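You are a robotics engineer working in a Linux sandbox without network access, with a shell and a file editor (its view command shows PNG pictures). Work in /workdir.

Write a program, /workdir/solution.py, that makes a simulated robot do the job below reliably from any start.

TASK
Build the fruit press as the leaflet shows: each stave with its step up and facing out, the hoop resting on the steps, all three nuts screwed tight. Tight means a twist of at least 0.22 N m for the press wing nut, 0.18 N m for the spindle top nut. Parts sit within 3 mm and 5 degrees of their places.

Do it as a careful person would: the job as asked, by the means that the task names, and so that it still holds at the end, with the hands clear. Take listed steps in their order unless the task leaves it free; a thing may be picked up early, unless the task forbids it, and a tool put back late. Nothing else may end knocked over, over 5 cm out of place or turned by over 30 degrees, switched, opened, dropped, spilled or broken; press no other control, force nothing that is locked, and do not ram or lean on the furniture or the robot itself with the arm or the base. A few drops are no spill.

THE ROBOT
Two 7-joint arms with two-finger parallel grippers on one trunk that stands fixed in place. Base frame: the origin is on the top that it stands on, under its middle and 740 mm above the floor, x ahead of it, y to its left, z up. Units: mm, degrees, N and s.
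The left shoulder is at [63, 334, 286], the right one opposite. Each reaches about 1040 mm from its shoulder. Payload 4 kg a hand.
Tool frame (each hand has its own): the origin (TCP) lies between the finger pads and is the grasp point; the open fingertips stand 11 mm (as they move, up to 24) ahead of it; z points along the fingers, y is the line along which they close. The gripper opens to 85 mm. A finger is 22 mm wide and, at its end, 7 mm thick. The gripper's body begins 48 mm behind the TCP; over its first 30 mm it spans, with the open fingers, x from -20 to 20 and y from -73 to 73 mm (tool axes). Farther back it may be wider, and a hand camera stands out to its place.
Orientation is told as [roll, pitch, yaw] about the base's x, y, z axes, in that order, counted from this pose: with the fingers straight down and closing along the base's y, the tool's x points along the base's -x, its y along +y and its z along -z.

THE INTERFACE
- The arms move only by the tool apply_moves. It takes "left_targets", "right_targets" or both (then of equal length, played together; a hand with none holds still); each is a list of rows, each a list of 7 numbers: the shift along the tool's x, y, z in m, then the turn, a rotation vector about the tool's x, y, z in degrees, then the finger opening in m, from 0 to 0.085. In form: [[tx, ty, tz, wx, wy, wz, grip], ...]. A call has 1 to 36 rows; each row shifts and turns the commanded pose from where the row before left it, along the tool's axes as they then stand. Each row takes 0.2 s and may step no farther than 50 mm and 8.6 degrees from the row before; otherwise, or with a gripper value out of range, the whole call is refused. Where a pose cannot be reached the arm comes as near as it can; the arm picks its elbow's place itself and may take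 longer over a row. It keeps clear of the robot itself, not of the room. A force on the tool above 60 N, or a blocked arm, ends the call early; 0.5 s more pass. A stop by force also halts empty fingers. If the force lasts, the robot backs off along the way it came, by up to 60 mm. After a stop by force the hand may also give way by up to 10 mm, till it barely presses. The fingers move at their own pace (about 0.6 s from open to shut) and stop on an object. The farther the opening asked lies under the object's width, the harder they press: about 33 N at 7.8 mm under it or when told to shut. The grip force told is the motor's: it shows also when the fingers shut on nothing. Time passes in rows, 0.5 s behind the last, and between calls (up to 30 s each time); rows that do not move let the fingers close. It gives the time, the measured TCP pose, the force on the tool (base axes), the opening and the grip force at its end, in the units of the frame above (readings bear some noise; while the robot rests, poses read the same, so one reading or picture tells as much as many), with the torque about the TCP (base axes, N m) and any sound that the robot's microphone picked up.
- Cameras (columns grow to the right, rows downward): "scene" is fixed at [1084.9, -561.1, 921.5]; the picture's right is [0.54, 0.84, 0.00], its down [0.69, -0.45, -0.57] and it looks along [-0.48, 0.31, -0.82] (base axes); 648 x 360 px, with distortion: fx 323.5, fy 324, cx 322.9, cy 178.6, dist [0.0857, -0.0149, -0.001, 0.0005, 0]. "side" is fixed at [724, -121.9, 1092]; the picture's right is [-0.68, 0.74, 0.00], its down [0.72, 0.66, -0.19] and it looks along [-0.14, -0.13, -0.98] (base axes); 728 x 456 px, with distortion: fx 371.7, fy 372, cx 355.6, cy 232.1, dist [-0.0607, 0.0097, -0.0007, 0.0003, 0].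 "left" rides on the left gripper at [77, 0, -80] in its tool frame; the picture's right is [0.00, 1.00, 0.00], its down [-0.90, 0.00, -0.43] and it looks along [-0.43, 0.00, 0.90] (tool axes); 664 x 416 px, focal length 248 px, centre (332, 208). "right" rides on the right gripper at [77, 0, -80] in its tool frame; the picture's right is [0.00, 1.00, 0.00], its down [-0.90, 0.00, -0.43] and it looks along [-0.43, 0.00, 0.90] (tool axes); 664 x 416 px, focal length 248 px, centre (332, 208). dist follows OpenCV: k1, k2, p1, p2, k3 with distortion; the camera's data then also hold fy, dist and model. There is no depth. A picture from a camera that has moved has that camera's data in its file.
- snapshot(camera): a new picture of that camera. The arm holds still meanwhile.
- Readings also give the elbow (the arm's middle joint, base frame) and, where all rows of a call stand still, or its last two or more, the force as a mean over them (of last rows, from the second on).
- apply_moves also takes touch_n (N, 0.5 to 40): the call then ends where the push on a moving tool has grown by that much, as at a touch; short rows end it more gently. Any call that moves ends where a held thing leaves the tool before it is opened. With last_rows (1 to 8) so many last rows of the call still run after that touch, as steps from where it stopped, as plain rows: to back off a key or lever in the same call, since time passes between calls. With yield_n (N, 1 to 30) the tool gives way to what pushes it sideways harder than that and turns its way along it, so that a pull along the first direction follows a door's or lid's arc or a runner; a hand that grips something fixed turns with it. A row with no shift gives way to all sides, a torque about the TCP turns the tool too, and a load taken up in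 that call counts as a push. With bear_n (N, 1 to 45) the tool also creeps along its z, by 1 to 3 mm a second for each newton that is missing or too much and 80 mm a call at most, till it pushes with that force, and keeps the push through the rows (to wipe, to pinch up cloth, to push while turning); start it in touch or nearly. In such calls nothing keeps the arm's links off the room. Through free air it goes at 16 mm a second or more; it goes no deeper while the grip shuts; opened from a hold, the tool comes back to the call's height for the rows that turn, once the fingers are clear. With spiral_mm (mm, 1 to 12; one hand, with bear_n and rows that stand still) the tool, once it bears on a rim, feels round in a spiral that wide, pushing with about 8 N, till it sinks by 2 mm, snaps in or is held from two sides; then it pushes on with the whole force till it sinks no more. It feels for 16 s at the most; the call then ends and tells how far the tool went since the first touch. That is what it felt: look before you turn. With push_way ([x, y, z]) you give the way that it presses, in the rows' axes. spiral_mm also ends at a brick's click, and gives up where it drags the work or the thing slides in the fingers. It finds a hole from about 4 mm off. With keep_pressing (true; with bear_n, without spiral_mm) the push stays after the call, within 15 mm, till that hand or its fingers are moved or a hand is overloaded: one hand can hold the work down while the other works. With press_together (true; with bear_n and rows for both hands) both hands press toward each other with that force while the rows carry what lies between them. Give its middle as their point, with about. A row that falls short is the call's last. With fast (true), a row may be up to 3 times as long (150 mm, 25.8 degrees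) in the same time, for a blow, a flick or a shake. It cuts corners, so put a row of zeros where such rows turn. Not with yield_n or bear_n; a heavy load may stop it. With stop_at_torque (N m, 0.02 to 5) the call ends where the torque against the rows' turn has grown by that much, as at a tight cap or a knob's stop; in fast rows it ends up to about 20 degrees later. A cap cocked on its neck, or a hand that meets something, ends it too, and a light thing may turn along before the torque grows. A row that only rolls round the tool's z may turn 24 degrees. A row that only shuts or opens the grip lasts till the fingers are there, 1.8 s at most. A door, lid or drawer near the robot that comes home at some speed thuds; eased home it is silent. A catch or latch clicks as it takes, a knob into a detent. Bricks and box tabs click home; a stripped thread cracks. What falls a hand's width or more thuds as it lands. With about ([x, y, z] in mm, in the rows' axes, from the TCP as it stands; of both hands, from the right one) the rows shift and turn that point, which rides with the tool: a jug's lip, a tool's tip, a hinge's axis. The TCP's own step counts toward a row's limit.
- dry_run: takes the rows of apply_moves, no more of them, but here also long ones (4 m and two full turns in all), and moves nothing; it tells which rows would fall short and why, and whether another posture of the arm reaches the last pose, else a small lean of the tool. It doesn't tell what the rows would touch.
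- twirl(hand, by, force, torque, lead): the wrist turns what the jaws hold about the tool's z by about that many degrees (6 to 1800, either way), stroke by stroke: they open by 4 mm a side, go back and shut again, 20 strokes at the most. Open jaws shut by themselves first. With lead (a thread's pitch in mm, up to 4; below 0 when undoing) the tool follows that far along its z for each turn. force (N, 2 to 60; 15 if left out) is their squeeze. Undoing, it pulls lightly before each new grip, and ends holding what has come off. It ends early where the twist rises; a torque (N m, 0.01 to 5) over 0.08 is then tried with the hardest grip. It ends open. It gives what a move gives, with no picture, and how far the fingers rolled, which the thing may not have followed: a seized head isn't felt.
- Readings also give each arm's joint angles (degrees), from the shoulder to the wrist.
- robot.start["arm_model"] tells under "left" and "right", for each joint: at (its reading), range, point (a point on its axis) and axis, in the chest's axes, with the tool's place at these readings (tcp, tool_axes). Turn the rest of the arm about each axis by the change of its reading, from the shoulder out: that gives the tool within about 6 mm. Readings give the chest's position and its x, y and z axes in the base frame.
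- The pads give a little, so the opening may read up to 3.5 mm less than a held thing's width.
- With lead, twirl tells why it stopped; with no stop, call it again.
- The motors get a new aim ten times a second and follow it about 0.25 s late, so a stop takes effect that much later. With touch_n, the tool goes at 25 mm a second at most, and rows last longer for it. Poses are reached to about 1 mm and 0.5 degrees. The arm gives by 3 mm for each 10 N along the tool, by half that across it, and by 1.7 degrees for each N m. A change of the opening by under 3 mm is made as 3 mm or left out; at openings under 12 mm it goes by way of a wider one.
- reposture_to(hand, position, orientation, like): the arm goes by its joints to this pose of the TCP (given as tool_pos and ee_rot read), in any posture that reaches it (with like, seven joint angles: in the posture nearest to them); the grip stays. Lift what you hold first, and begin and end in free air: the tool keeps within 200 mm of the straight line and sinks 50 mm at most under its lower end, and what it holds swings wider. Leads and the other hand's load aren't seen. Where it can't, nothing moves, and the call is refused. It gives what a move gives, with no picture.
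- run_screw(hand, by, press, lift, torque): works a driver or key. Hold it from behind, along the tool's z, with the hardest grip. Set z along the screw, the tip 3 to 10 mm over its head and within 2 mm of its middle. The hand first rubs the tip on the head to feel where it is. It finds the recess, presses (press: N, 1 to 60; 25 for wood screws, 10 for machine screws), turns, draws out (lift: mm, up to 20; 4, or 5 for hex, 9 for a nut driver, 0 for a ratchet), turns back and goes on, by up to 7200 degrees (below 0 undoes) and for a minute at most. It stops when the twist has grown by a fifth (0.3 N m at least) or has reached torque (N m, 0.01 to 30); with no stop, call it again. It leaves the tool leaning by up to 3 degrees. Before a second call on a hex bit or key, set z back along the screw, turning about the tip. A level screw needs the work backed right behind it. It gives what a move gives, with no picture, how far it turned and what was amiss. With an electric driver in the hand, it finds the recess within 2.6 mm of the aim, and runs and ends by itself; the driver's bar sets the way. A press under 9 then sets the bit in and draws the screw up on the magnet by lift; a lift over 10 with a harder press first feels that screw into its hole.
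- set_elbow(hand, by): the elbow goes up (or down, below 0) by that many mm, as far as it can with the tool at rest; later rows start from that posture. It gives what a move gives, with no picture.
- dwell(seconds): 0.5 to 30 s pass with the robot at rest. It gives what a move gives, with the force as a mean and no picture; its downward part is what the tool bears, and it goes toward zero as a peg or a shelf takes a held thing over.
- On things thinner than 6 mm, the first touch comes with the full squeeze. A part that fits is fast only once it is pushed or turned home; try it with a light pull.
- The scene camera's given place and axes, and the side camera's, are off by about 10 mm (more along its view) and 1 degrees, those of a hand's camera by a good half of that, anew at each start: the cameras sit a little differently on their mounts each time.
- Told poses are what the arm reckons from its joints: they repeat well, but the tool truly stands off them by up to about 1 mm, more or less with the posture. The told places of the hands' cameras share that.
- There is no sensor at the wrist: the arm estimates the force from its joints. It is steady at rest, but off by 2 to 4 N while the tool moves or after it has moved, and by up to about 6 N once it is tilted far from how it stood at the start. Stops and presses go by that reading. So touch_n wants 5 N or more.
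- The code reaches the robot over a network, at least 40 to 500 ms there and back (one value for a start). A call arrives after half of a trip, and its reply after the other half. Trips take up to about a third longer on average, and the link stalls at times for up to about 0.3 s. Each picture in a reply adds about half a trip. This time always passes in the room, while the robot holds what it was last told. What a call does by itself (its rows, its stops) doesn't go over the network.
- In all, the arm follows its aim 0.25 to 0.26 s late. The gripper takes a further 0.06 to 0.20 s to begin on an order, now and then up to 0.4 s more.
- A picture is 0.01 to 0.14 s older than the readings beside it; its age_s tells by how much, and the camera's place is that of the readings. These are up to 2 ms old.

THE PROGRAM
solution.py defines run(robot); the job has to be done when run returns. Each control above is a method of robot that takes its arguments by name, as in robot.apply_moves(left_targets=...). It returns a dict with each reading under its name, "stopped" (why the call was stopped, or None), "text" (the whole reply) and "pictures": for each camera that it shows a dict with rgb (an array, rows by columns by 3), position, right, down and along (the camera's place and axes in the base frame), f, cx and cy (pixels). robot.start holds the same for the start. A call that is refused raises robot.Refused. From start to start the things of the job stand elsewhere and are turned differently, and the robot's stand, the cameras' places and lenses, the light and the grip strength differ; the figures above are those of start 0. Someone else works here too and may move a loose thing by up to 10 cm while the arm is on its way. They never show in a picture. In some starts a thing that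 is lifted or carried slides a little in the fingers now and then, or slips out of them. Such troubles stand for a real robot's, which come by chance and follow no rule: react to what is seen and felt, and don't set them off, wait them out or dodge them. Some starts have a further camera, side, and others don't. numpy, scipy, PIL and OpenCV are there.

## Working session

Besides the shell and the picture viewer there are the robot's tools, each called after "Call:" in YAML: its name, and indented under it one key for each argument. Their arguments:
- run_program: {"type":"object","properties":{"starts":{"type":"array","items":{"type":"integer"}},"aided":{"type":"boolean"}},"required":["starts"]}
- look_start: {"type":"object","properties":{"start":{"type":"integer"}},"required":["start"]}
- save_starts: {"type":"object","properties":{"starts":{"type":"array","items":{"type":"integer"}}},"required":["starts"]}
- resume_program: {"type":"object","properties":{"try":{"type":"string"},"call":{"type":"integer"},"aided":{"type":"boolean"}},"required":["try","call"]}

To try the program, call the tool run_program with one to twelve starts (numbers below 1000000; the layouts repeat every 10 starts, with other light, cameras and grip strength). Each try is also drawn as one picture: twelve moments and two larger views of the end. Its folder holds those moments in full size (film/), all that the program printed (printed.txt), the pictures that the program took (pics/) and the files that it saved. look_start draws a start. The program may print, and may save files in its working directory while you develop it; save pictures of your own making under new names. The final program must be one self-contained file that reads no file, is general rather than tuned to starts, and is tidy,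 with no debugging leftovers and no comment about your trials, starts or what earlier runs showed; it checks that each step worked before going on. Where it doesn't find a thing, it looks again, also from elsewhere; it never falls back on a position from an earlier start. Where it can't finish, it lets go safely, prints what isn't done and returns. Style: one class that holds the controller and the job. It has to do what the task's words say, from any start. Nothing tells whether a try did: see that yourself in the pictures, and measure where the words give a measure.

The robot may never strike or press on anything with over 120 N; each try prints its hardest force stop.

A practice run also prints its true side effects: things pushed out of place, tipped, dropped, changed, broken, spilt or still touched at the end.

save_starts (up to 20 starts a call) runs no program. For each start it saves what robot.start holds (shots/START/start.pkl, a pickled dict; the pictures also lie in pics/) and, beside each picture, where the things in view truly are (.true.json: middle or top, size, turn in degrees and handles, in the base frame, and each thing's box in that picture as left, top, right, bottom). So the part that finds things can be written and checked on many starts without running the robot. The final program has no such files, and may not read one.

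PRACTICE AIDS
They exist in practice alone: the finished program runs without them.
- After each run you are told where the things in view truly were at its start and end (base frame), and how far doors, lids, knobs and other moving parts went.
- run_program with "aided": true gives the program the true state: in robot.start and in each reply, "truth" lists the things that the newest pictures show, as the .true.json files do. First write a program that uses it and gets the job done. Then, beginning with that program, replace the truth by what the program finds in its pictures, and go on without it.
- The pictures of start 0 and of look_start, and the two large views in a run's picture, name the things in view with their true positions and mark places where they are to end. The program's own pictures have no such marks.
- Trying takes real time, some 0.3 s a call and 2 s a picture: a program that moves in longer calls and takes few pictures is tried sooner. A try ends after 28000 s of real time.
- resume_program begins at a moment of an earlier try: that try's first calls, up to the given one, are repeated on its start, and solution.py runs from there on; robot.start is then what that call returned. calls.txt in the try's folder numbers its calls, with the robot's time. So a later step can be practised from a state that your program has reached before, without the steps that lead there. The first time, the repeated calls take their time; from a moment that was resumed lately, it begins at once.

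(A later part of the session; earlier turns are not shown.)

```bash
cd /workdir && cat src/e_control.py
```

```text
# ---------------------------------------------------------------- the controller and the job

class FruitPress:
    """Drives the robot, keeps track of where every thing lies, and builds the press."""

    def __init__(self, robot):
        self.robot = robot
        self.readings = robot.start
        self.arms = {hand: make_arm(robot.start, hand) for hand in HANDS}
        self.aims = {hand: self.tool(hand) for hand in HANDS}
        self.openings = dict.fromkeys(HANDS, WIDE)
        self.mounts = {}
        self.hand = "right"
        self.held = None
        self.things = [Record(name="stand", shape=make_robot_stand(self.arms.values()), pose=np.eye(4))]

    # ------------------------------------------------------------ readings and plain moves

    def reading(self, name, hand=None):
        return np.array(self.readings[f"{hand or self.hand}_{name}"], float)

    def tool(self, hand=None):
        roll, pitch, yaw = self.reading("ee_rot", hand)
        return shift(*self.reading("tool_pos", hand)) @ turn(Z, yaw) @ turn(Y, pitch) @ turn(X, roll) @ DOWN

    @property
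    def aim(self):
        return self.aims[self.hand]

    def call(self, control, **arguments):
        reply = getattr(self.robot, control)(**arguments)
        if "right_tool_pos" in reply:
            self.readings = reply
            if self.held:
                self.held.pose = self.tool() @ self.held.in_hand
        return reply

    def play(self, way, openings=None, **options):
        """Send the tool through these poses, one a row. Tells whether all rows ran."""
        openings = np.broadcast_to(self.openings[self.hand] if openings is None else openings, len(way))
        start = self.aim
        steps = [inverse(A) @ B for A, B in zip([start, *way], way)]
        rows = [[*map(float, S[:3, 3] / 1000), *map(float, rotation_vector(S)), float(opening) / 1000]
                for S, opening in zip(steps, openings)]
        self.aims[self.hand], self.openings[self.hand] = way[-1], float(openings[-1])
        for first in range(0, len(rows), 36):
            reply = self.call("apply_moves", **{f"{self.hand}_targets": rows[first:first + 36]}, **options)
            if reply["stopped"] or "out of reach" in reply["text"]:
                self.aims[self.hand] = tool = self.tool()
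                if "on the row's line" in reply["text"]:
                    self.aims[self.hand] = min(through(start, way, stride=0.25, swing=0.25), key=lambda T: sum(apart(T, tool)))
                return False
        return True

    def slide(self, *poses, speed=120.0, opening=None, **options):
        """Straight through these poses, at this many mm a second."""
        return self.play(through(self.aim, poses, stride=speed / 5), opening, **options)

    def set_fingers(self, opening):
        return self.play([self.aim], opening)

    def squeeze(self, width):
        """Shut the fingers hard on a thing of this width. Tells whether they hold it."""
        return (self.set_fingers(max(width - 11, 0)) and self.reading("finger_force") > 10
                and -min(4.5, width - 1.5) < self.reading("finger_gap") - width < 2.5)

    # ------------------------------------------------------------ keeping clear

    def gaps(self, balls, ignore=(), enough=20.0):
        """For each set of balls, its least distance to the table and the things on it."""
        gaps = np.minimum((balls[..., 2] - balls[..., 3]).min(axis=1), enough)
        for thing in self.things:
            if thing.pose is not None and thing is not self.held and not any(thing is t for t in ignore):
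                gaps = np.minimum(gaps, gaps_to(thing.shape, thing.pose, balls, enough))
        return gaps

    def load_balls(self):
        """The working hand and what it holds, in the tool's frame."""
        if not self.held:
            return hand_balls(max(self.openings[self.hand], self.reading("finger_gap")))
        load = place_balls(self.held.in_hand[None], outline_balls(self.held.shape))[0]
        return np.vstack([hand_balls(self.reading("finger_gap")), load])

    def arm_gaps(self, hand, postures, idle=True):
        """How far the arm keeps from the things, and arm and hand from the idle arm."""
        balls = arm_balls(self.arms[hand], postures)
        gaps = self.gaps(balls[:, 2:], enough=30)
        if idle:
            def whole(hand, postures):
                tools = arm_chain(self.arms[hand], postures)[0]
                outline = np.array([(0, 0, z, 75) for z in (-40, -150, -250)] + [(60, 0, -130, 55)], float)
                return np.hstack([arm_balls(self.arms[hand], postures), place_balls(tools, outline)])

            other = HANDS[1 - HANDS.index(hand)]
            mine, theirs = whole(hand, postures), whole(other, self.reading("joint angles", other)[None])[0]
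            between = np.linalg.norm(mine[:, :, None, :3] - theirs[:, :3], axis=3) - mine[:, :, None, 3] - theirs[:, 3]
            gaps = np.minimum(gaps, between.min(axis=(1, 2)))
        return gaps

    def find_route(self, goal, then=(), droop=np.inf, margin=14.0):
        """A clear way of rows to the goal and on through `then`, that leaves the elbow within droop of its top."""
        arm, start, balls = self.arms[self.hand], self.aim, self.load_balls()
        posture = self.reading("joint angles")
        ends = np.array([start, goal])
        spans = np.linalg.norm(stretch(arm, ends), axis=1)
        margin = min(margin, self.gaps(place_balls(ends, balls)).min() - 1)
        least_leeway = min(4, leeway(arm, posture[None])[0] - 1)
        top, best = ends[:, 2, 3].max(), elbow_up(arm, [goal, *then][-1][None])[0]
        detours = [(None, 0)] + [(top + rise, aside) for aside in (0, 120, -120) for rise in (0, 45, 90, 140, 200, 270)]
        for (height, aside), long_way in product(detours, (False, True)):
            if height is None:
                way = blend(start, goal, long_way=long_way)
            else:
                A, B = (shift(z=height - T[2, 3]) @ T for T in ends)
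                level_leg = blend(A, B, long_way=long_way)
                bow = np.sin(np.linspace(0, np.pi, len(level_leg) + 1)[1:, None])
                level_leg[:, :3, 3] += aside * bow * unit(np.cross(Z, B[:3, 3] - A[:3, 3]))
                way = np.concatenate([blend(start, A), level_leg, blend(B, goal)])
            way = within_reach(arm, way, min(NEAREST + 15, *spans), max(FARTHEST - 15, *spans))
            way = through(start, [*way[:-1], goal], stride=48, swing=8.4)
            postures = track(arm, posture, [*way, *through(goal, [goal, *then])])
            elbows = arm_chain(arm, np.array([postures[-1], best]))[1][:, 3]
            if (leeway(arm, postures).min() > least_leeway and distance(*elbows) < droop
                    and self.arm_gaps(self.hand, postures).min() > 8
                    and self.gaps(place_balls(through(start, way, stride=14, swing=4), balls)).min() >= margin):
                return way
        return None

    def swing_to(self, posture):
        """Go by the joints to this posture, if that way is clear."""
        arm = self.arms[self.hand]
        postures = np.linspace(self.reading("joint angles"), posture, 40)
        tools = arm_chain(arm, postures)[0]
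        if (leeway(arm, postures[-1:])[0] < 5 or self.arm_gaps(self.hand, postures).min() < 8
                or self.gaps(place_balls(tools, self.load_balls()), enough=30).min() < 25):
            return False
        goal = tools[-1]
        angles = Rotation.from_matrix((goal @ DOWN)[:3, :3]).as_euler("ZYX", degrees=True)[::-1]
        try:
            reply = self.call("reposture_to", hand=self.hand, position=goal[:3, 3].tolist(),
                              orientation=angles.tolist(), like=postures[-1].tolist())
        except self.robot.Refused:
            return False
        self.aims[self.hand] = goal if max(apart(goal, self.tool())) < 2 else self.tool()
        return not reply["stopped"]

    def travel(self, goal, opening=None, then=()):
        """Go to the goal through free air, in a posture from which the poses `then` can be reached."""
        arm = self.arms[self.hand]

        def raised(T, height):
            return within_reach(arm, (shift(z=max(0, height - T[2, 3])) @ T)[None], 300, 690)[0]

        def swing_above_goal(height):
            last, *back = [*then[::-1], goal, raised(goal, height)]
            return self.swing_to(track(arm, elbow_up(arm, last[None])[0], through(last, back))[-1])

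        if max(apart(self.aim, self.tool())) > 2:
            self.aims[self.hand] = self.tool()
        way = self.find_route(goal, then, droop=120)
        for height in (150, 250, 340, 420):
            if way is None and not any(swing_above_goal(h) for h in (180, 260, 340, 420)):
                up = self.find_route(raised(self.aim, height))
                if up is not None:
                    self.play(up)
            if way is None:
                way = self.find_route(goal, then, droop=height + 20)
        if way is None:
            raise RuntimeError("found no clear way for the hand")
        if not self.play(way, opening):
            raise RuntimeError("the hand was stopped on its way")

    def rest_pose(self, hand):
        return shift(330, 380 * np.sign(self.arms[hand].points[0, 1]), 400) @ turn(Z, 90 if hand == "right" else 60) @ DOWN

    def change_to(self, hand):
        """Put the working hand out of the way and go on with this one."""
        if hand != self.hand:
            self.travel(self.rest_pose(self.hand))
            self.hand = hand

    # ------------------------------------------------------------ choosing grips

    def rate_grips(self, hand, part, poses, grips, lift):
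        """How well each grip suits the part at each pose, when the hand comes and goes straight up and down."""
        arm = self.arms[hand]
        tools = (poses[:, None] @ np.array([grip.pose for grip in grips])).reshape(-1, 4, 4)
        which_pose, which_grip = np.divmod(np.arange(len(tools)), len(grips))
        tilts = np.degrees(np.arccos(np.clip(-tools[:, 2, 2], -1, 1)))
        live = np.nonzero(tilts < 73)[0]
        for height in (0, lift):
            span = np.linalg.norm(stretch(arm, shift(z=height) @ tools[live]), axis=1)
            live = live[(span > NEAREST) & (span < FARTHEST)]
        scores = np.full(len(tools), -np.inf)
        if len(live):
            postures = [elbow_up(arm, tools[live])]
            for height in np.linspace(0, lift, int(lift / 50) + 2)[1:]:
                postures.append(follow(arm, postures[-1], shift(z=height) @ tools[live]))
            free = np.min([leeway(arm, q) for q in postures], axis=0)
            clear = (free > 7) & (self.arm_gaps(hand, postures[0], idle=False) > 15)
            live = live[clear]
            costs = np.array([grip.cost for grip in grips])[which_grip[live]]
            scores[live] = np.minimum(free[clear], 30) * 0.08 - costs - tilts[live] * 0.025
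        room = np.full(len(tools), 5.0)
        for width, opening in {(grip.width, grip.opening) for grip in grips}:
            alike = live[np.array([(grip.width, grip.opening) == (width, opening) for grip in grips])[which_grip[live]]]
            shut, closing, wide = (hand_balls(gap) for gap in (width, width + 4, opening))
            stages = [(0, shut, None), (0, closing, -0.3), *((h, wide, 0.5) for h in np.linspace(0, lift, int(lift / 14) + 2))]
            for some in np.array_split(alike, len(alike) // 3000 + 1):
                for height, balls, from_part in stages:
                    some = some[room[some] > 1.5]
                    raised = shift(z=height) @ tools[some]
                    if balls is not closing:
                        room[some] = np.minimum(room[some], self.gaps(place_balls(raised, balls), [part], 5))
                    if from_part is not None and height < 60:
                        local = place_balls(inverse(poses)[which_pose[some]] @ raised, balls)
                        room[some[gaps_to(part.shape, np.eye(4), local, 2) < from_part]] = 0
        return np.where(room > 1.5, scores + np.sqrt(np.maximum(room, 0)) * 2 - 4.5, -np.inf).reshape(len(poses), -1)

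    def rate_places(self, hand, part, places, usable, lift=LIFT):
        """For each place and usable grip, the best score among the part's twins, and that twin's pose."""
        poses = np.array(places)[:, None] @ part.twins
        scores = np.full((*poses.shape[:2], len(part.grips)), -np.inf)
        grips = [grip for grip, use in zip(part.grips, usable) if use]
        if grips:
            rated = self.rate_grips(hand, part, poses.reshape(-1, 4, 4), grips, lift)
            scores[..., usable] = rated.reshape(*poses.shape[:2], -1) - (0 if hand == self.hand else 3)
        return Record(scores=scores.max(axis=1), poses=poses[np.arange(len(poses))[:, None], scores.argmax(axis=1)])

    def spots(self, part):
        """Bare places amid the things on the table, where a part can be set down and gripped anew."""
        corners = [place(t.pose, np.concatenate(t.shape.solids))[:, :2] for t in (self.rack, self.mat, self.leaflet)]
        outline = ConvexHull(np.vstack([(0, 0), *corners])).equations
        points = grid(450, 20) + self.base.pose[:3, 3]
        points = points[(points[:, :2] @ outline[:, :2].T + outline[:, 2]).max(axis=1) < -15]
        balls = np.array([[(x, y, z, 0) for z in (4, 60, 120)] for x, y, _ in points])
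        room = np.min([gaps_to(t.shape, t.pose, balls, 130) for t in self.things
                       if t.pose is not None and t is not part], axis=0)
        spans = np.array([np.linalg.norm(points[:, :2] - arm.points[1, :2], axis=1) for arm in self.arms.values()])
        unease = np.maximum(np.abs(spans - 480) - 60, 0)
        merit = np.where(room > part.radius + 12, room, -np.inf)
        near = np.linalg.norm(points - part.pose[:3, 3], axis=1) * 0.02
        return points[list({int((merit - near - 0.4 * u).argmax()) for u in (*unease, unease.max(axis=0))})]

    def plan(self, part, goals, lift):
        """The best move toward one of the goals: straight there, or to a stop on the table for a new grip."""
        def best_move(places, worths, final):
            scores = np.array([picks[hand].scores + places[hand].scores + worths for hand in HANDS])
            h, where, g = np.unravel_index(scores.argmax(), scores.shape)
            return Record(score=scores.max(), hand=HANDS[h], grip=part.grips[g], final=final, where=where,
                          source=picks[HANDS[h]].poses[0, g], target=places[HANDS[h]].poses[where, g])

        def usable(rated):
            scores = rated.scores.max(axis=0)
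            ways = np.array([(grip.width, *grip.pose[:3, 2], *grip.pose[:3, 0]) for grip in part.grips]).round(2)
            kinds = np.unique(ways, axis=0, return_inverse=True)[1]
            return np.array([score > -np.inf and (scores[kinds == kind] > score).sum() < 2
                             for score, kind in zip(scores, kinds)])

        finals = np.array([grip.final for grip in part.grips])
        picks = {hand: self.rate_places(hand, part, [part.pose], finals | True) for hand in HANDS}
        ends = {hand: self.rate_places(hand, part, goals, finals, lift) for hand in HANDS}
        move = best_move(ends, 0, True)
        if move.score < -7 and part.stands:
            cradles = [self.rack.pose @ T for T in part.cradles]
            cradles = [T for T in cradles if self.gaps(np.array([[(*T[:2, 3], 45, 20)]]), [part, self.rack])[0] > 15]
            places = np.array(cradles + [shift(*spot) @ stand for spot in self.spots(part) for stand in part.stands])
            onward = np.max([(self.rate_places(hand, part, places, usable(ends[hand])).scores
                              + ends[hand].scores.max(axis=0)).max(axis=1) for hand in HANDS], axis=0)
            leans = np.degrees(np.arccos(np.clip(places[:, 2, 2], -1, 1)))
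            worths = np.maximum(onward, -20) - leans / 8 - 10 + 10 * (np.arange(len(places)) < len(cradles))
            stops = {hand: self.rate_places(hand, part, places, usable(picks[hand])) for hand in HANDS}
            move = max(move, best_move(stops, worths[:, None], False), key=lambda move: move.score)
        if move.score == -np.inf:
            raise RuntimeError(f"no grip brings the {part.name} to its place")
        return move

    # ------------------------------------------------------------ looking

    def look(self):
        picture = self.call("snapshot", camera=self.hand)["pictures"][self.hand]
        view = make_view(picture, self.mounts.get(self.hand, np.eye(4)))
        mask_fingers(view, self.reading("finger_gap"))
        return view

    def peek(self, point, reach, views=(), ignore=()):
        """Look at the point from this far, and from another side than these views did."""
        arm = self.arms[self.hand]
        sides = np.array([turn(heading(a), slant)[:3, 2] for a in range(0, 360, 30) for slant in (8, 22, 36, 50)])
        eyes = point + reach * sides
        for s, T in self.others(*ignore):
            eyes = eyes[[not hidden(s, T, eye, point[None])[0] for eye in eyes]] if len(eyes) > 8 else eyes
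        cameras = np.array([frame(eye, point - eye, heading(a)) for eye in eyes for a in range(0, 360, 30)])
        tools = cameras @ turn(X, -6) @ inverse(CAMERA)
        spans = np.linalg.norm(stretch(arm, tools), axis=1)
        tools = tools[(tools[:, 2, 2] < -0.45) & (spans > NEAREST + 10) & (spans < FARTHEST)]
        if len(tools):
            postures = elbow_up(arm, tools)
            sides = unit((tools @ CAMERA)[:, :3, 3] - point)
            merit = 40 * sides[:, 2] - 0.06 * np.abs(postures - self.reading("joint angles")).sum(axis=1)
            for view in views:
                merit -= 60 * np.maximum(0.6 - np.linalg.norm(sides - unit(view.pose[:3, 3] - point), axis=1), 0)
            clear = ((leeway(arm, postures) > 12) & (self.arm_gaps(self.hand, postures) > 20)
                     & (self.gaps(place_balls(tools, hand_balls(WIDE)), enough=30) > 25))
            for i in sorted(np.nonzero(clear)[0], key=lambda i: -merit[i])[:3]:
                try:
                    self.travel(tools[i], WIDE)
                    return self.look()
                except RuntimeError:
                    continue
        if reach > 500:
            raise RuntimeError("found no place to look from")
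        return self.peek(point, reach * 1.3, views, ignore)

    def others(self, *things):
        """The shapes and poses of all else that may hide these things."""
        return [(t.shape, t.pose) for t in self.things if t.pose is not None and not any(t is s for s in things)]

    def refit(self, thing, views, spread, reaches=(5, 3, 2, 1.5), axes=None, least=0.25):
        """Bring the thing's pose in line with these views; tells whether they show it there."""
        result = fit(thing.shape, thing.pose, views, spread, reaches, self.others(thing), axes)
        self.note(thing, result)
        if result.share > least:
            thing.pose = result.pose
        return result.share > least

    def note(self, thing, result):
        pass

    # ------------------------------------------------------------ taking and setting

    def take(self, part, grip, lift):
        """Take the part by this grip and lift it. Tells whether the fingers hold it."""
        at = part.pose @ grip.pose
        self.travel(shift(z=lift) @ at, grip.opening, then=[at])
        if self.slide(at, touch_n=10) or distance(self.aim[:3, 3], at[:3, 3]) < 3:
            if self.squeeze(grip.width):
                off = inverse(self.tool()) @ at
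                part.in_hand = shift(off[0, 3], 0, off[2, 3]) @ turn(Y, rotation_vector(off)[1]) @ inverse(grip.pose)
                self.held = part
                self.slide(shift(z=lift) @ at)
                return True
            self.set_fingers(grip.opening)
        self.slide(shift(z=lift) @ at)
        return False

    def carry_to(self, pose):
        """The tool pose that brings the held part to this pose."""
        return pose @ inverse(self.held.in_hand)

    def lower(self, goal, first_touch, push=12.0, pace=1.3, twist=0.0):
        """Lower the held part to the goal, feeling round for the way in wherever it lands too high."""
        part = self.held
        tries = [np.zeros(3)] + [pace * r * heading(a + 45 * r) for r in (1, 2) for a in range(0, 360, 90 // r)]
        self.slide(self.carry_to(shift(z=first_touch + 3) @ goal))
        centre, height, tried = np.zeros(3), first_touch, 0
        while tried < len(tries):
            swivel = about(goal[:3, 3], turn(Z, twist * (0, 1, -1)[tried % 3]))
            below = shift(*centre + tries[tried]) @ swivel @ goal
            self.slide(self.carry_to(shift(z=height + 2.5) @ below), self.carry_to(shift(z=-2) @ below), touch_n=push)
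            reached = part.pose[2, 3] - goal[2, 3]
            if reached < 4:
                return True
            if reached < height - 1.5:
                centre, tried = (part.pose - goal)[:3, 3] * (1, 1, 0), 0
            else:
                tried += 1
            height = min(height, reached)
            self.slide(shift(z=2.5) @ self.aim)
        return False

    def let_go(self, opening, lift):
        self.held = None
        self.set_fingers(opening)
        self.slide(shift(z=lift) @ self.aim)
```

```bash
cd /workdir && cat harness.py dev.py t11.py t10.py exp/s1.py mk.sh lg.sh
```

```text
# ---------------------------------------------------------------- dev harness
import json, pickle, time, os, sys
np.set_printoptions(precision=1, suppress=True, linewidth=200)
MR=shift(-2.9,3.15,-3.25)@turn([0.04,0.6,0.55]); ML=shift(2.1,-1.43,-1.29)@turn([0.55,-0.64,-0.22])
def show(T): return f'{np.round(T[:3,3],2).tolist()} rpy {np.round(Rotation.from_matrix(T[:3,:3]).as_euler("xyz",degrees=True),2).tolist()}'
class Dev(FruitPress):
    n = 0; nv = 0
    def call(self, control, **k):
        r = super().call(control, **k); self.n += 1
        if control != 'snapshot':
            extra = [l for l in r['text'].split('\n') if l and not l.startswith(('left_', 'right_', 'clock', 'chest')) and 'joints allow' not in l and not l.startswith(('hardest','stops so'))]
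            o = {a: (len(b) if 'targets' in a else b) for a, b in k.items() if a not in ('like','hand')}
            R = self.reading
            print(f"#{self.n} t{r.get('clock')} {control[:5]} {self.hand[0]}", list(o.values())[:1] if len(o)==1 else o, 'at', R('tool_pos'), R('ee_rot'), 'err', self.tool()[:3,3]-self.aim[:3,3], 'F', R('wrist_force'), 'T', R('ft_torque').tolist(), 'gap', R('finger_gap'), R('finger_force'), 'J', R('joint angles').round().astype(int), *(['\n      >>', extra] if extra else []), flush=True)
        else:
            c = k['camera']; P = r['pictures'][c]; name = f'v{self.nv:03d}'; self.nv += 1
            cv2.imwrite(name + '.png', P['rgb'][:, :, ::-1])
            d = {k: (v.tolist() if hasattr(v, 'tolist') else v) for k, v in P.items() if k != 'rgb'}
            d['state'] = {k: v for k, v in self.readings.items() if k.startswith(('left_', 'right_'))}
            d['truth'] = r.get('truth'); d['hand'] = c; d['mount'] = self.mounts.get(c, np.eye(4)).tolist()
            d['things'] = [(t.name, t.pose.tolist()) for t in self.things if t.pose is not None]
            json.dump(d, open(name + '.json', 'w')); self.truth = r.get('truth')
            print(f'#{self.n} snap {name}', flush=True)
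        return r
    def take(self, part, grip, lift):
        if type(self.robot).__name__ == 'Fake': self.robot.width = grip.width
        return super().take(part, grip, lift)
    def true(self, word):
        return [(t['centre'], t['yaw'], t['tilt']) for t in (self.truth or []) if word in t['name']]
    def add(self, name, s, pose):
        t = Record(name=name, shape=s, pose=pose); self.things.append(t); return t
    def world0(self):
        self.mounts = {'right': MR, 'left': ML}
        rack = shift(265, -225)
        self.base = self.add('base', make_base(), shift(557.5, -175.5) @ turn(Z, 4.7))
        self.rack = self.add('rack', make_rack(), rack)
        self.mat = self.add('mat', make_mat(), shift(845, -235) @ turn(Z, 3))
        self.leaflet = self.add('leaflet', make_leaflet(), shift(811, -37.5) @ turn(Z, 3.7))
        self.ring = self.put(ring_part(), shift(827.2, -163.5, 8) @ turn(Z, 2.9))
        self.staves = [self.put(stave_part(), rack @ s) for s in RACK_SLOTS]
        self.hoop = self.put(hoop_part(), shift(776, -316, 8))
        self.plunger = self.put(plunger_part(), shift(931, -268, 8))
        self.beam = self.put(beam_part(), rack @ RACK_BEAM)
        self.bar = self.put(bar_part(), shift(265, -335, 18))
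        self.top_nut = self.put(top_nut_part(), shift(969.5, -357, 8))
        self.nuts = [self.put(wing_nut_part(), grounded(make_wing_nut(), T)) for T in pickle.load(open('/workdir/nuts0.pkl','rb'))]
    def put(self, part, pose): part.pose = pose; self.things.append(part); return part
    def note(self, thing, r):
        d = inverse(thing.pose) @ r.pose
        print(f'      fit {thing.name} share {r.share:.2f} n {r.count} moved {np.round((r.pose-thing.pose)[:3,3],2).tolist()} {np.round(rotation_vector(r.pose @ inverse(thing.pose)),2).tolist()} -> {show(r.pose)}')
    def save(self, label, **more):
        pickle.dump(dict(poses=[t.pose for t in self.things], in_hand=[getattr(t,'in_hand',None) for t in self.things], held=[t is self.held for t in self.things], aims=self.aims, openings=self.openings, hand=self.hand, mounts=self.mounts, n=self.n, more=more), open(f'at{self.n}.pkl', 'wb'))
        print(f'==== {label}: call {self.n}, real {time.time()-T0:.0f} s', flush=True)
    def restore(self, run, n):
        import glob
        d = pickle.load(open(glob.glob(f'/workdir/runs/{run:03d}_*/at{n}.pkl')[0], 'rb'))
        for t, p, i, h in zip(self.things, d['poses'], d['in_hand'], d['held']):
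            t.pose = p; t.in_hand = i
            if h: self.held = t
        self.aims, self.openings, self.hand, self.mounts, self.n = d['aims'], d['openings'], d['hand'], d['mounts'], d['n']
        if type(self.robot).__name__ == 'Fake': self.robot.jump(self.aims); self.readings = self.robot.reply()
        return d['more']
    def camera_at(self, eye, target, yaw):
        cam = frame(eye, np.array(target, float) - eye, heading(yaw + 90))
        return cam @ inverse(CAMERA)
def pose(x, y, z, yaw, az=0, tilt=0):
    return shift(x, y, z) @ turn(heading(az - 90), tilt) @ turn(Z, yaw) @ DOWN
T0=time.time()
import builtins, warnings; warnings.simplefilter("ignore")
LOG=open('log.txt','w')
def print(*a,**k):
    k.pop('flush',None); builtins.print(*a,file=LOG,flush=True,**k)
    if os.getcwd().startswith('/tmp/fake'): builtins.print(*a,**k)
def bring(d, part, goals_of, lift, above, first_touch, targets, do_lower=True):
    """dev version of the transfer"""
    for leg in range(4):
        t=time.time(); m=d.plan(part, goals_of(), lift); print('PLAN',part.name,m.hand,'final',m.final,'score',round(m.score,1),'grip',show(m.grip.pose@DOWN),'tool',show(m.source@m.grip.pose@DOWN),'->',show(m.target@m.grip.pose@DOWN),f'{time.time()-t:.1f}s')
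        d.change_to(m.hand); part.pose=m.source
        twin=inverse(goals_of()[m.where])@m.target if m.final else None
        at=part.pose@m.grip.pose
        d.travel(within_reach(d.arms[d.hand],(shift(z=55)@at)[None],NEAREST,FARTHEST)[0],m.grip.opening,[at]); v=d.look()
        round_=len(part.twins)>10
        d.refit(part,[v],(3,3,.2,1,1,0 if round_ else 3),axes=shift(*part.pose[:3,3]))
        if not d.take(part,m.grip,LIFT): print('TAKE FAILED'); d.look(); return None
        v=d.look()
        if d.refit(part,[v],(1,.5,.4,1,2,1),axes=d.tool()): part.in_hand=inverse(d.tool())@part.pose
        d.save('taken')
        if not m.final:
            d.travel(d.carry_to(shift(z=LIFT)@m.target),then=[d.carry_to(m.target)]); v=d.look()
            if d.refit(part,[v],(1,.5,.4,1,2,1),axes=d.tool()): part.in_hand=inverse(d.tool())@part.pose
            d.slide(d.carry_to(shift(z=-3)@m.target),touch_n=6); print('   SET',show(part.pose))
            d.let_go(m.grip.opening,LIFT); part.pose=m.target
            if m.target[2,2]>.8: part.pose=grounded(part.shape,level(m.target))
            if part.name=='wing nut' and type(d.robot).__name__!='Fake':
                c=place(part.pose,(0,0,10)); vs=[d.peek(c,150,ignore=[part])]; vs.append(d.peek(c,150,vs,[part]))
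                z0=lowest(part.shape,part.pose); rs=search(part.shape,[grounded(part.shape,shift(*c)@R@shift(z=-10),z0) for R in attitudes(20)],grid(12,3),vs,2,(3,3,2,10,10,10),d.others(part))
                print([round(r.share,2) for r in rs],show(rs[0].pose),lowest(part.shape,rs[0].pose)); part.pose=grounded(part.shape,rs[0].pose) if z0<3 else rs[0].pose
            else: d.refit(part,[d.look()],(3,3,.2,2,2,3),axes=shift(*part.pose[:3,3]))
            d.save('staged')
            continue
        goal=goals_of()[m.where]@twin
        d.travel(d.carry_to(shift(z=lift)@goal),then=[d.carry_to(goal)])
        d.slide(d.carry_to(shift(z=above)@goal)); v=d.look()
        for t in targets: d.refit(t,[v],(1,1,0,0,0,.5))
        if d.refit(part,[v],(1,.5,.4,1,2,1),axes=d.tool()): part.in_hand=inverse(d.tool())@part.pose
        goal=goals_of()[m.where]@twin
        d.save('above',goal=goal,grip=m.grip)
        if not do_lower: return goal,m.grip
        ok=d.lower(goal,first_touch); print('   LOWERED',ok,show(inverse(goal)@part.pose))
        if not ok: d.look(); return None
        d.let_go(m.grip.opening,45); part.pose=goal; v=d.look(); d.refit(part,[v],(1,1,1,1,1,0),axes=level(goal)); print(d.true(part.name)); d.save('done '+part.name)
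        return goal,m.grip
"""offline helpers on top of the src pieces"""
import glob, json, inspect, pickle, time
for f in sorted(glob.glob('/workdir/src/[a-d]_*.py')): exec(compile(open(f).read(),f,'exec'))
from util import sheet
np.set_printoptions(precision=2,suppress=True,linewidth=170)
MR=shift(-2.9,3.15,-3.25)@turn([0.04,0.6,0.55]); ML=shift(2.1,-1.43,-1.29)@turn([0.55,-0.64,-0.22])
def V(p,M=np.eye(4),gap=85):
    d=json.load(open(p.replace('.png','.json'))); d['rgb']=np.ascontiguousarray(cv2.imread(p)[:,:,::-1])
    v=make_view(d,M); v.name=p; v.state=d.get('state')
    if 'dist' not in d and gap is not None:
        if 'mask_fingers' in globals(): mask_fingers(v,gap)
        else:
            for sx in (0,1):
                P=np.array([(248,245),(222,245),(170,305),(70,335),(0,400),(0,416),(332,416),(332,385),(230,385),(232,330),(252,290)])
                if sx: P[:,0]=664-P[:,0]+4
                cv2.fillPoly(v.free,[P],0)
    return v
def show(T): return f'{T[:3,3]} rpy {Rotation.from_matrix(T[:3,:3]).as_euler("xyz",degrees=True)}'
def draw(v,items,k=3,crop=True,others=(),gain=1.3,size=None):
    im=cv2.resize(np.clip(v.rgb[:,:,::-1]*gain,0,255).astype('u1'),None,fx=k,fy=k,interpolation=cv2.INTER_CUBIC); allp=[]
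    for s,T in items:
        p,w=visible_edges(s,T,v.pose[:3,3],others); px=project(v,place(T,p)); px=px[in_sight(v,px)]; allp.append(px)
        for q in px: cv2.circle(im,tuple(np.round(((q+.5)*k-.5)*16).astype(int)),14,(0,255,0),-1,cv2.LINE_AA,4)
    allp=np.concatenate(allp)
    if crop and len(allp):
        a=np.maximum(allp.min(0)-8,0)*k; b=(allp.max(0)+8)*k; im=im[int(a[1]):int(b[1]),int(a[0]):int(b[0])]
    if size: f=size/max(im.shape[:2]); im=cv2.resize(im,None,fx=f,fy=f,interpolation=cv2.INTER_AREA if f<1 else cv2.INTER_CUBIC)
    return im
def fitdims(make,names,groups,spread=(5,5,0,0,0,5),rounds=(3,2,1.5,1.5,1.5),**fixed):
    """groups: list of [pose, views, others]; fits dimension parameters by coordinate search on edge agreement"""
    P={n:p.default for n,p in inspect.signature(make).parameters.items()}; P.update(fixed)
    def score(P,sig):
        s=make(**P); t=0;n=0
        for T,views,others in groups:
            for v in views:
                p,w=visible_edges(s,T,v.pose[:3,3],others); px,nr=edge_pixels(v,place(T,p),w@T[:3,:3].T); k=in_sight(v,px)
                if k.sum()<1: continue
                o,c=find_edges(v,px[k],nr[k],2.5*sig); t+=(c**2/(c**2+16)*np.exp(-(o/sig)**2)).sum(); n+=k.sum()
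        return t/n
    for step,sig in [(1.5,1.5),(.7,1),(.3,.7),(.15,.6)]:
        for g in groups: r=fit(make(**P),g[0],g[1],spread,(4,3,2,1.5),g[2]); g[0]=r.pose
        for n in names:
            best=score(P,sig)
            for d in (step,-step):
                while True:
                    Q=dict(P); Q[n]+=d; sc=score(Q,sig)
                    if sc>best: best=sc;P=Q
                    else: break
    print({n:round(P[n],2) for n in names},'score',round(best,3))
    for g in groups: print('  ',show(g[0]))
    return P
def W(run,*ii):
    """views saved by the harness"""
    out=[]
    d0=glob.glob(f'/workdir/runs/{run:03d}_*')[0] if isinstance(run,int) else '/workdir/runs/'+run
    for i in ii:
        p=f'{d0}/v{i:03d}.png'; d=json.load(open(p[:-3]+'json'))
        v=V(p,np.array(d['mount']),d['state'][d['hand']+'_finger_gap']); v.things=[(n,np.array(T)) for n,T in d['things']]; v.truth=d['truth']; v.hand=d['hand']; out.append(v)
    return out
def thing(v,name,k=0): return [T for n,T in v.things if n==name][k]
ims=[]
def go(make,names,T,views,spread=(5,5,0,0,0,5),others=(),n=2,size=500,**kw):
    r=fit(make(**kw),T,views,spread,others=others); print(make.__name__,show(r.pose),r.share,r.count)
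    g=[[r.pose,views,others]]; P=fitdims(make,names,g,spread,**kw)
    for v in views[:n]: ims.append(draw(v,[(make(**P),g[0][0])],4,size=size,others=others))
    return g[0][0]
from t10 import *
def make_pads(gap,t=.7,th=6.35,L=37.5,w=22.,dz=0.,dg=0.):
    tip=fingertip(gap)+dz; y=gap/2+dg; E=[]
    for s in (1,-1):
        c=[(w/2,s*(y+t),tip),(w/2,s*(y+t+th),tip),(w/2,s*(y+t+th),tip-L),(w/2,s*(y+t),tip-L)]
        for a,b in zip(c,c[1:]+c[:1]):
            a,b=np.array(a),np.array(b); u=unit(b-a); E+=line(a+u*.8,b-u*.8,X,X,1.2)
        if gap>40:
            E+=line((w/2-1,s*y,tip),(1-w/2,s*y,tip),X,X,1.2)+line((-w/2,s*y,tip-1),(-w/2,s*y,tip-25),X,X,1.2)
    return shape(E,solids=[box(1,1,900,901).solids[0]])
def toolview(v):
    u=Record(**vars(v)); u.pose=CAMERA.copy(); u.free=np.ones_like(v.free); u.slopes={}; return u
def fingers(v,gap,**P):
    u=toolview(v); s=make_pads(gap,**P)
    shifts=grid(16,1.5,np.arange(-36,37,3))@CAMERA[:3,:3].T
    sc=sweep(s,[np.eye(4)],shifts,[u],2,most=100)[0]
    T=shift(*shifts[sc.argmax()])
    r=fit(s,T,[u],(3,3,3,1,1,1),(5,3,2,1.5,1.5))
    return r,inverse(CAMERA)@inverse(r.pose)@CAMERA
def vec(M): return np.r_[M[:3,3],rotation_vector(M)]
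if __name__=='__main__':
    ref=pickle.load(open('mounts19.pkl','rb')); ims=[]
    for (s,h),x in ref.items():
        o=0 if h=='right' else (15 if s not in (26,29) else 13)
        ms=[];t=time.time()
        for i in (0,1,2,3,4,6):
            v=W(f'019_start{s}',o+i)[0]; r,M=fingers(v,85.3); ms.append(vec(M))
        ms=np.array(ms); print(s,h[0],np.median(ms,0),'sd',ms.std(0),'vs sift',np.median(ms,0)-x,round(r.share,2),round(time.time()-t,1))
        if len(ims)<4: ims.append(draw(toolview(v),[(make_pads(85.3),r.pose)],5,gain=2))
    sheet(ims,'v/a.png',1)
from dev import *
def features(view):
    sift=cv2.SIFT_create(1500,contrastThreshold=0.01,enable_precise_upscale=True)
    keys,marks=sift.detectAndCompute(cv2.cvtColor(view.rgb,cv2.COLOR_RGB2GRAY),cv2.erode(view.free,np.ones((9,9))))
    return unit(np.c_[(cv2.KeyPoint_convert(keys)-view.centre)/view.focal,np.ones(len(keys))]),marks
def calibrate(views,F,pr=False):
    pairs=[(i,j,*F[i][0][a.queryIdx],*F[j][0][a.trainIdx]) for i,j in combinations(range(len(views)),2) if distance(views[i].told[:3,3],views[j].told[:3,3])>20
           for a,b in cv2.BFMatcher().knnMatch(F[i][1],F[j][1],k=2) if a.distance<0.72*b.distance]
    pairs=np.array(pairs); told=np.array([v.told for v in views])
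    def mount(x): return shift(*x[:3])@turn(x[3:])
    def misses(x,pairs):
        A,B=((told@mount(x))[pairs[:,k].astype(int)] for k in (0,1))
        a,b=(np.einsum('nij,nj->ni',T[:,:3,:3],r) for T,r in ((A,pairs[:,2:5]),(B,pairs[:,5:])))
        base=unit((B-A)[:,:3,3]); na,nb=np.cross(base,a),np.cross(base,b)
        return views[0].focal[0]*(na*b).sum(1)/np.sqrt((na**2+nb**2).sum(1))
    x=np.zeros(6)
    for limit,scale in ((15,3),(5,1),(2,.5),(1.5,.4)):
        near=pairs[np.abs(misses(x,pairs))<limit]
        r=least_squares(lambda x:np.r_[misses(x,near),x*(.05,.05,.05,.4,.4,.4)],x,loss='cauchy',f_scale=scale); x=r.x
    return x,len(near),np.median(np.abs(misses(x,near)))
if __name__=='__main__':
    out={}
    for s in range(20,30):
        n=len(glob.glob(f'runs/019_start{s}/v*.png')); vs=[]
        for i in range(n):
            d=json.load(open(f'runs/019_start{s}/v{i:03d}.json'))
            if d['hand']!='scene': vs+=W(f'019_start{s}',i)
        for h in HANDS:
            v=[x for x in vs if x.hand==h]
            if not v: continue
            t=time.time(); F=[features(x) for x in v]
            x,n,m=calibrate(v,F); out[s,h]=x; print(s,h[0],len(v),x,n,round(m,2),round(time.time()-t,1))
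            k=[0,1,2,3,4,6]; y,n,m=calibrate([v[i] for i in k],[F[i] for i in k]); print('     high',y-x,n)
            k=[i for i in range(len(v)) if i>6]
            if len(k)>4: y,n,m=calibrate([v[i] for i in k],[F[i] for i in k]); print('     mid ',y-x,n)
    pickle.dump(out,open('mounts19.pkl','wb'))
def overview_poses(arm):
    side = -np.sign(arm.points[1, 1])
    poses = []
    for azimuth, radius, roll, slant in ((-5, 430, 80, 0), (25, 560, 0, 20), (55, 470, 80, 0), (55, 480, -70, 0), (20, 400, 0, -15), (-5, 450, -70, 0)):
        out = heading(side * azimuth)
        eye = arm.points[1] * (1, 1, 0) + radius * out + 490 * Z
        camera = frame(eye, -Z + np.tan(np.radians(slant)) * out, heading(side * (azimuth + roll) - 90))
        poses.append(camera @ inverse(CAMERA))
    return within_reach(arm, np.array(poses), 300, 700)
def run(robot):
    d=Dev(robot); d.truth=robot.start.get('truth'); truth={}
    def learn():
        for t in d.truth or []: truth[(t['name'],round(t['centre'][0]/20),round(t['centre'][1]/20))]=t
    if type(robot).__name__=='Fake':
        import glob; d.truth=sum([(lambda j:j if isinstance(j,list) else j['things'])(json.load(open(f))) for f in glob.glob(f'/workdir/shots/{sys.argv[1]}/pics/*.true.json')],[])
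    learn()
    roof=d.add('unseen',bulk(box(1400,2400,0,290,x=850)),np.eye(4))
    for h in HANDS:
        d.hand=h; d.slide(within_reach(d.arms[h],(shift(z=400-d.aim[2,3])@d.aim)[None],300,700)[0],speed=240)
    d.travel(d.rest_pose('left')); d.hand='right'
    def high():
        for i,T in enumerate(overview_poses(d.arms[d.hand])):
            try: d.travel(T)
            except RuntimeError as e: print('SKIP',i,e); continue
            d.look(); learn()
            if i==4: d.set_fingers(12); d.look(); d.set_fingers(85)
    high()
    get=lambda w:[t for t in truth.values() if w in t['name']]
    at=lambda t:shift(*t['centre'][:2])@turn(Z,t['yaw'])
    B=at(get('base')[0])@shift(0,10.5); R=at(get('beam')[0])@shift(0,-107)
    d.things=[t for t in d.things if t is not roof]
    d.add('base',bulk(box(230,200,0,205)),B); d.add('rack',bulk(box(280,290,0,142)),R); d.add('far',bulk(box(420,330,0,110)),R@shift(590,-20))
    d.add('leaflet',bulk(box(520,260,0,275)),R@shift(546,270))
    def mid(points):
        for p,n,reach in points:
            vs=[]
            for k in range(n):
                try: vs.append(d.peek(p,reach,vs,d.things[1:]))
                except RuntimeError as e: print('SKIP',e)
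    far=np.mean([t['centre'] for t in get('hoop')+get('plunger')+get('ring')],axis=0)*(1,1,0)
    B_layout=B[1,3]>0
    mid([(place(R,(0,-40,10)),3,300),(place(B,(0,-40,30)),2,330)]+([] if B_layout else [(far,2,300)]))
    d.things.append(roof); d.slide(within_reach(d.arms['right'],(shift(z=max(0,400-d.aim[2,3]))@d.aim)[None],300,700)[0],speed=240)
    d.change_to('left'); d.call('snapshot',camera='scene')
    if B_layout or int(robot.start['left_tool_pos'][0]*10)%3==0:
        high(); d.things=[t for t in d.things if t is not roof]
        mid([(place(B,(0,-40,30)),2,330)]+([(far,2,300)] if B_layout else []))
    print('TRUTH',json.dumps(list(truth.values()))); json.dump(list(truth.values()),open('truth.json','w')); print('real',time.time()-T0)
#!/bin/bash
# mk.sh [experiment.py]  -> solution.py
cd /workdir
if [ -n "$1" ]; then cat src/[a-y]_*.py harness.py "$1" > solution.py; else cat src/*.py > solution.py; fi
python -c "import ast;ast.parse(open('/workdir/solution.py').read())"
#!/bin/bash
# lg.sh RUN [sed range]
sed -n "${2:-1,\$}p" /workdir/runs/$(printf %03d $1)_*/log.txt | sed -e 's/stopped in row \([0-9]*\).*got/touch row \1/' -e "s/{'[a-z]*_targets': //" -e 's/  */ /g' | cut -c1-${3:-200}
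```

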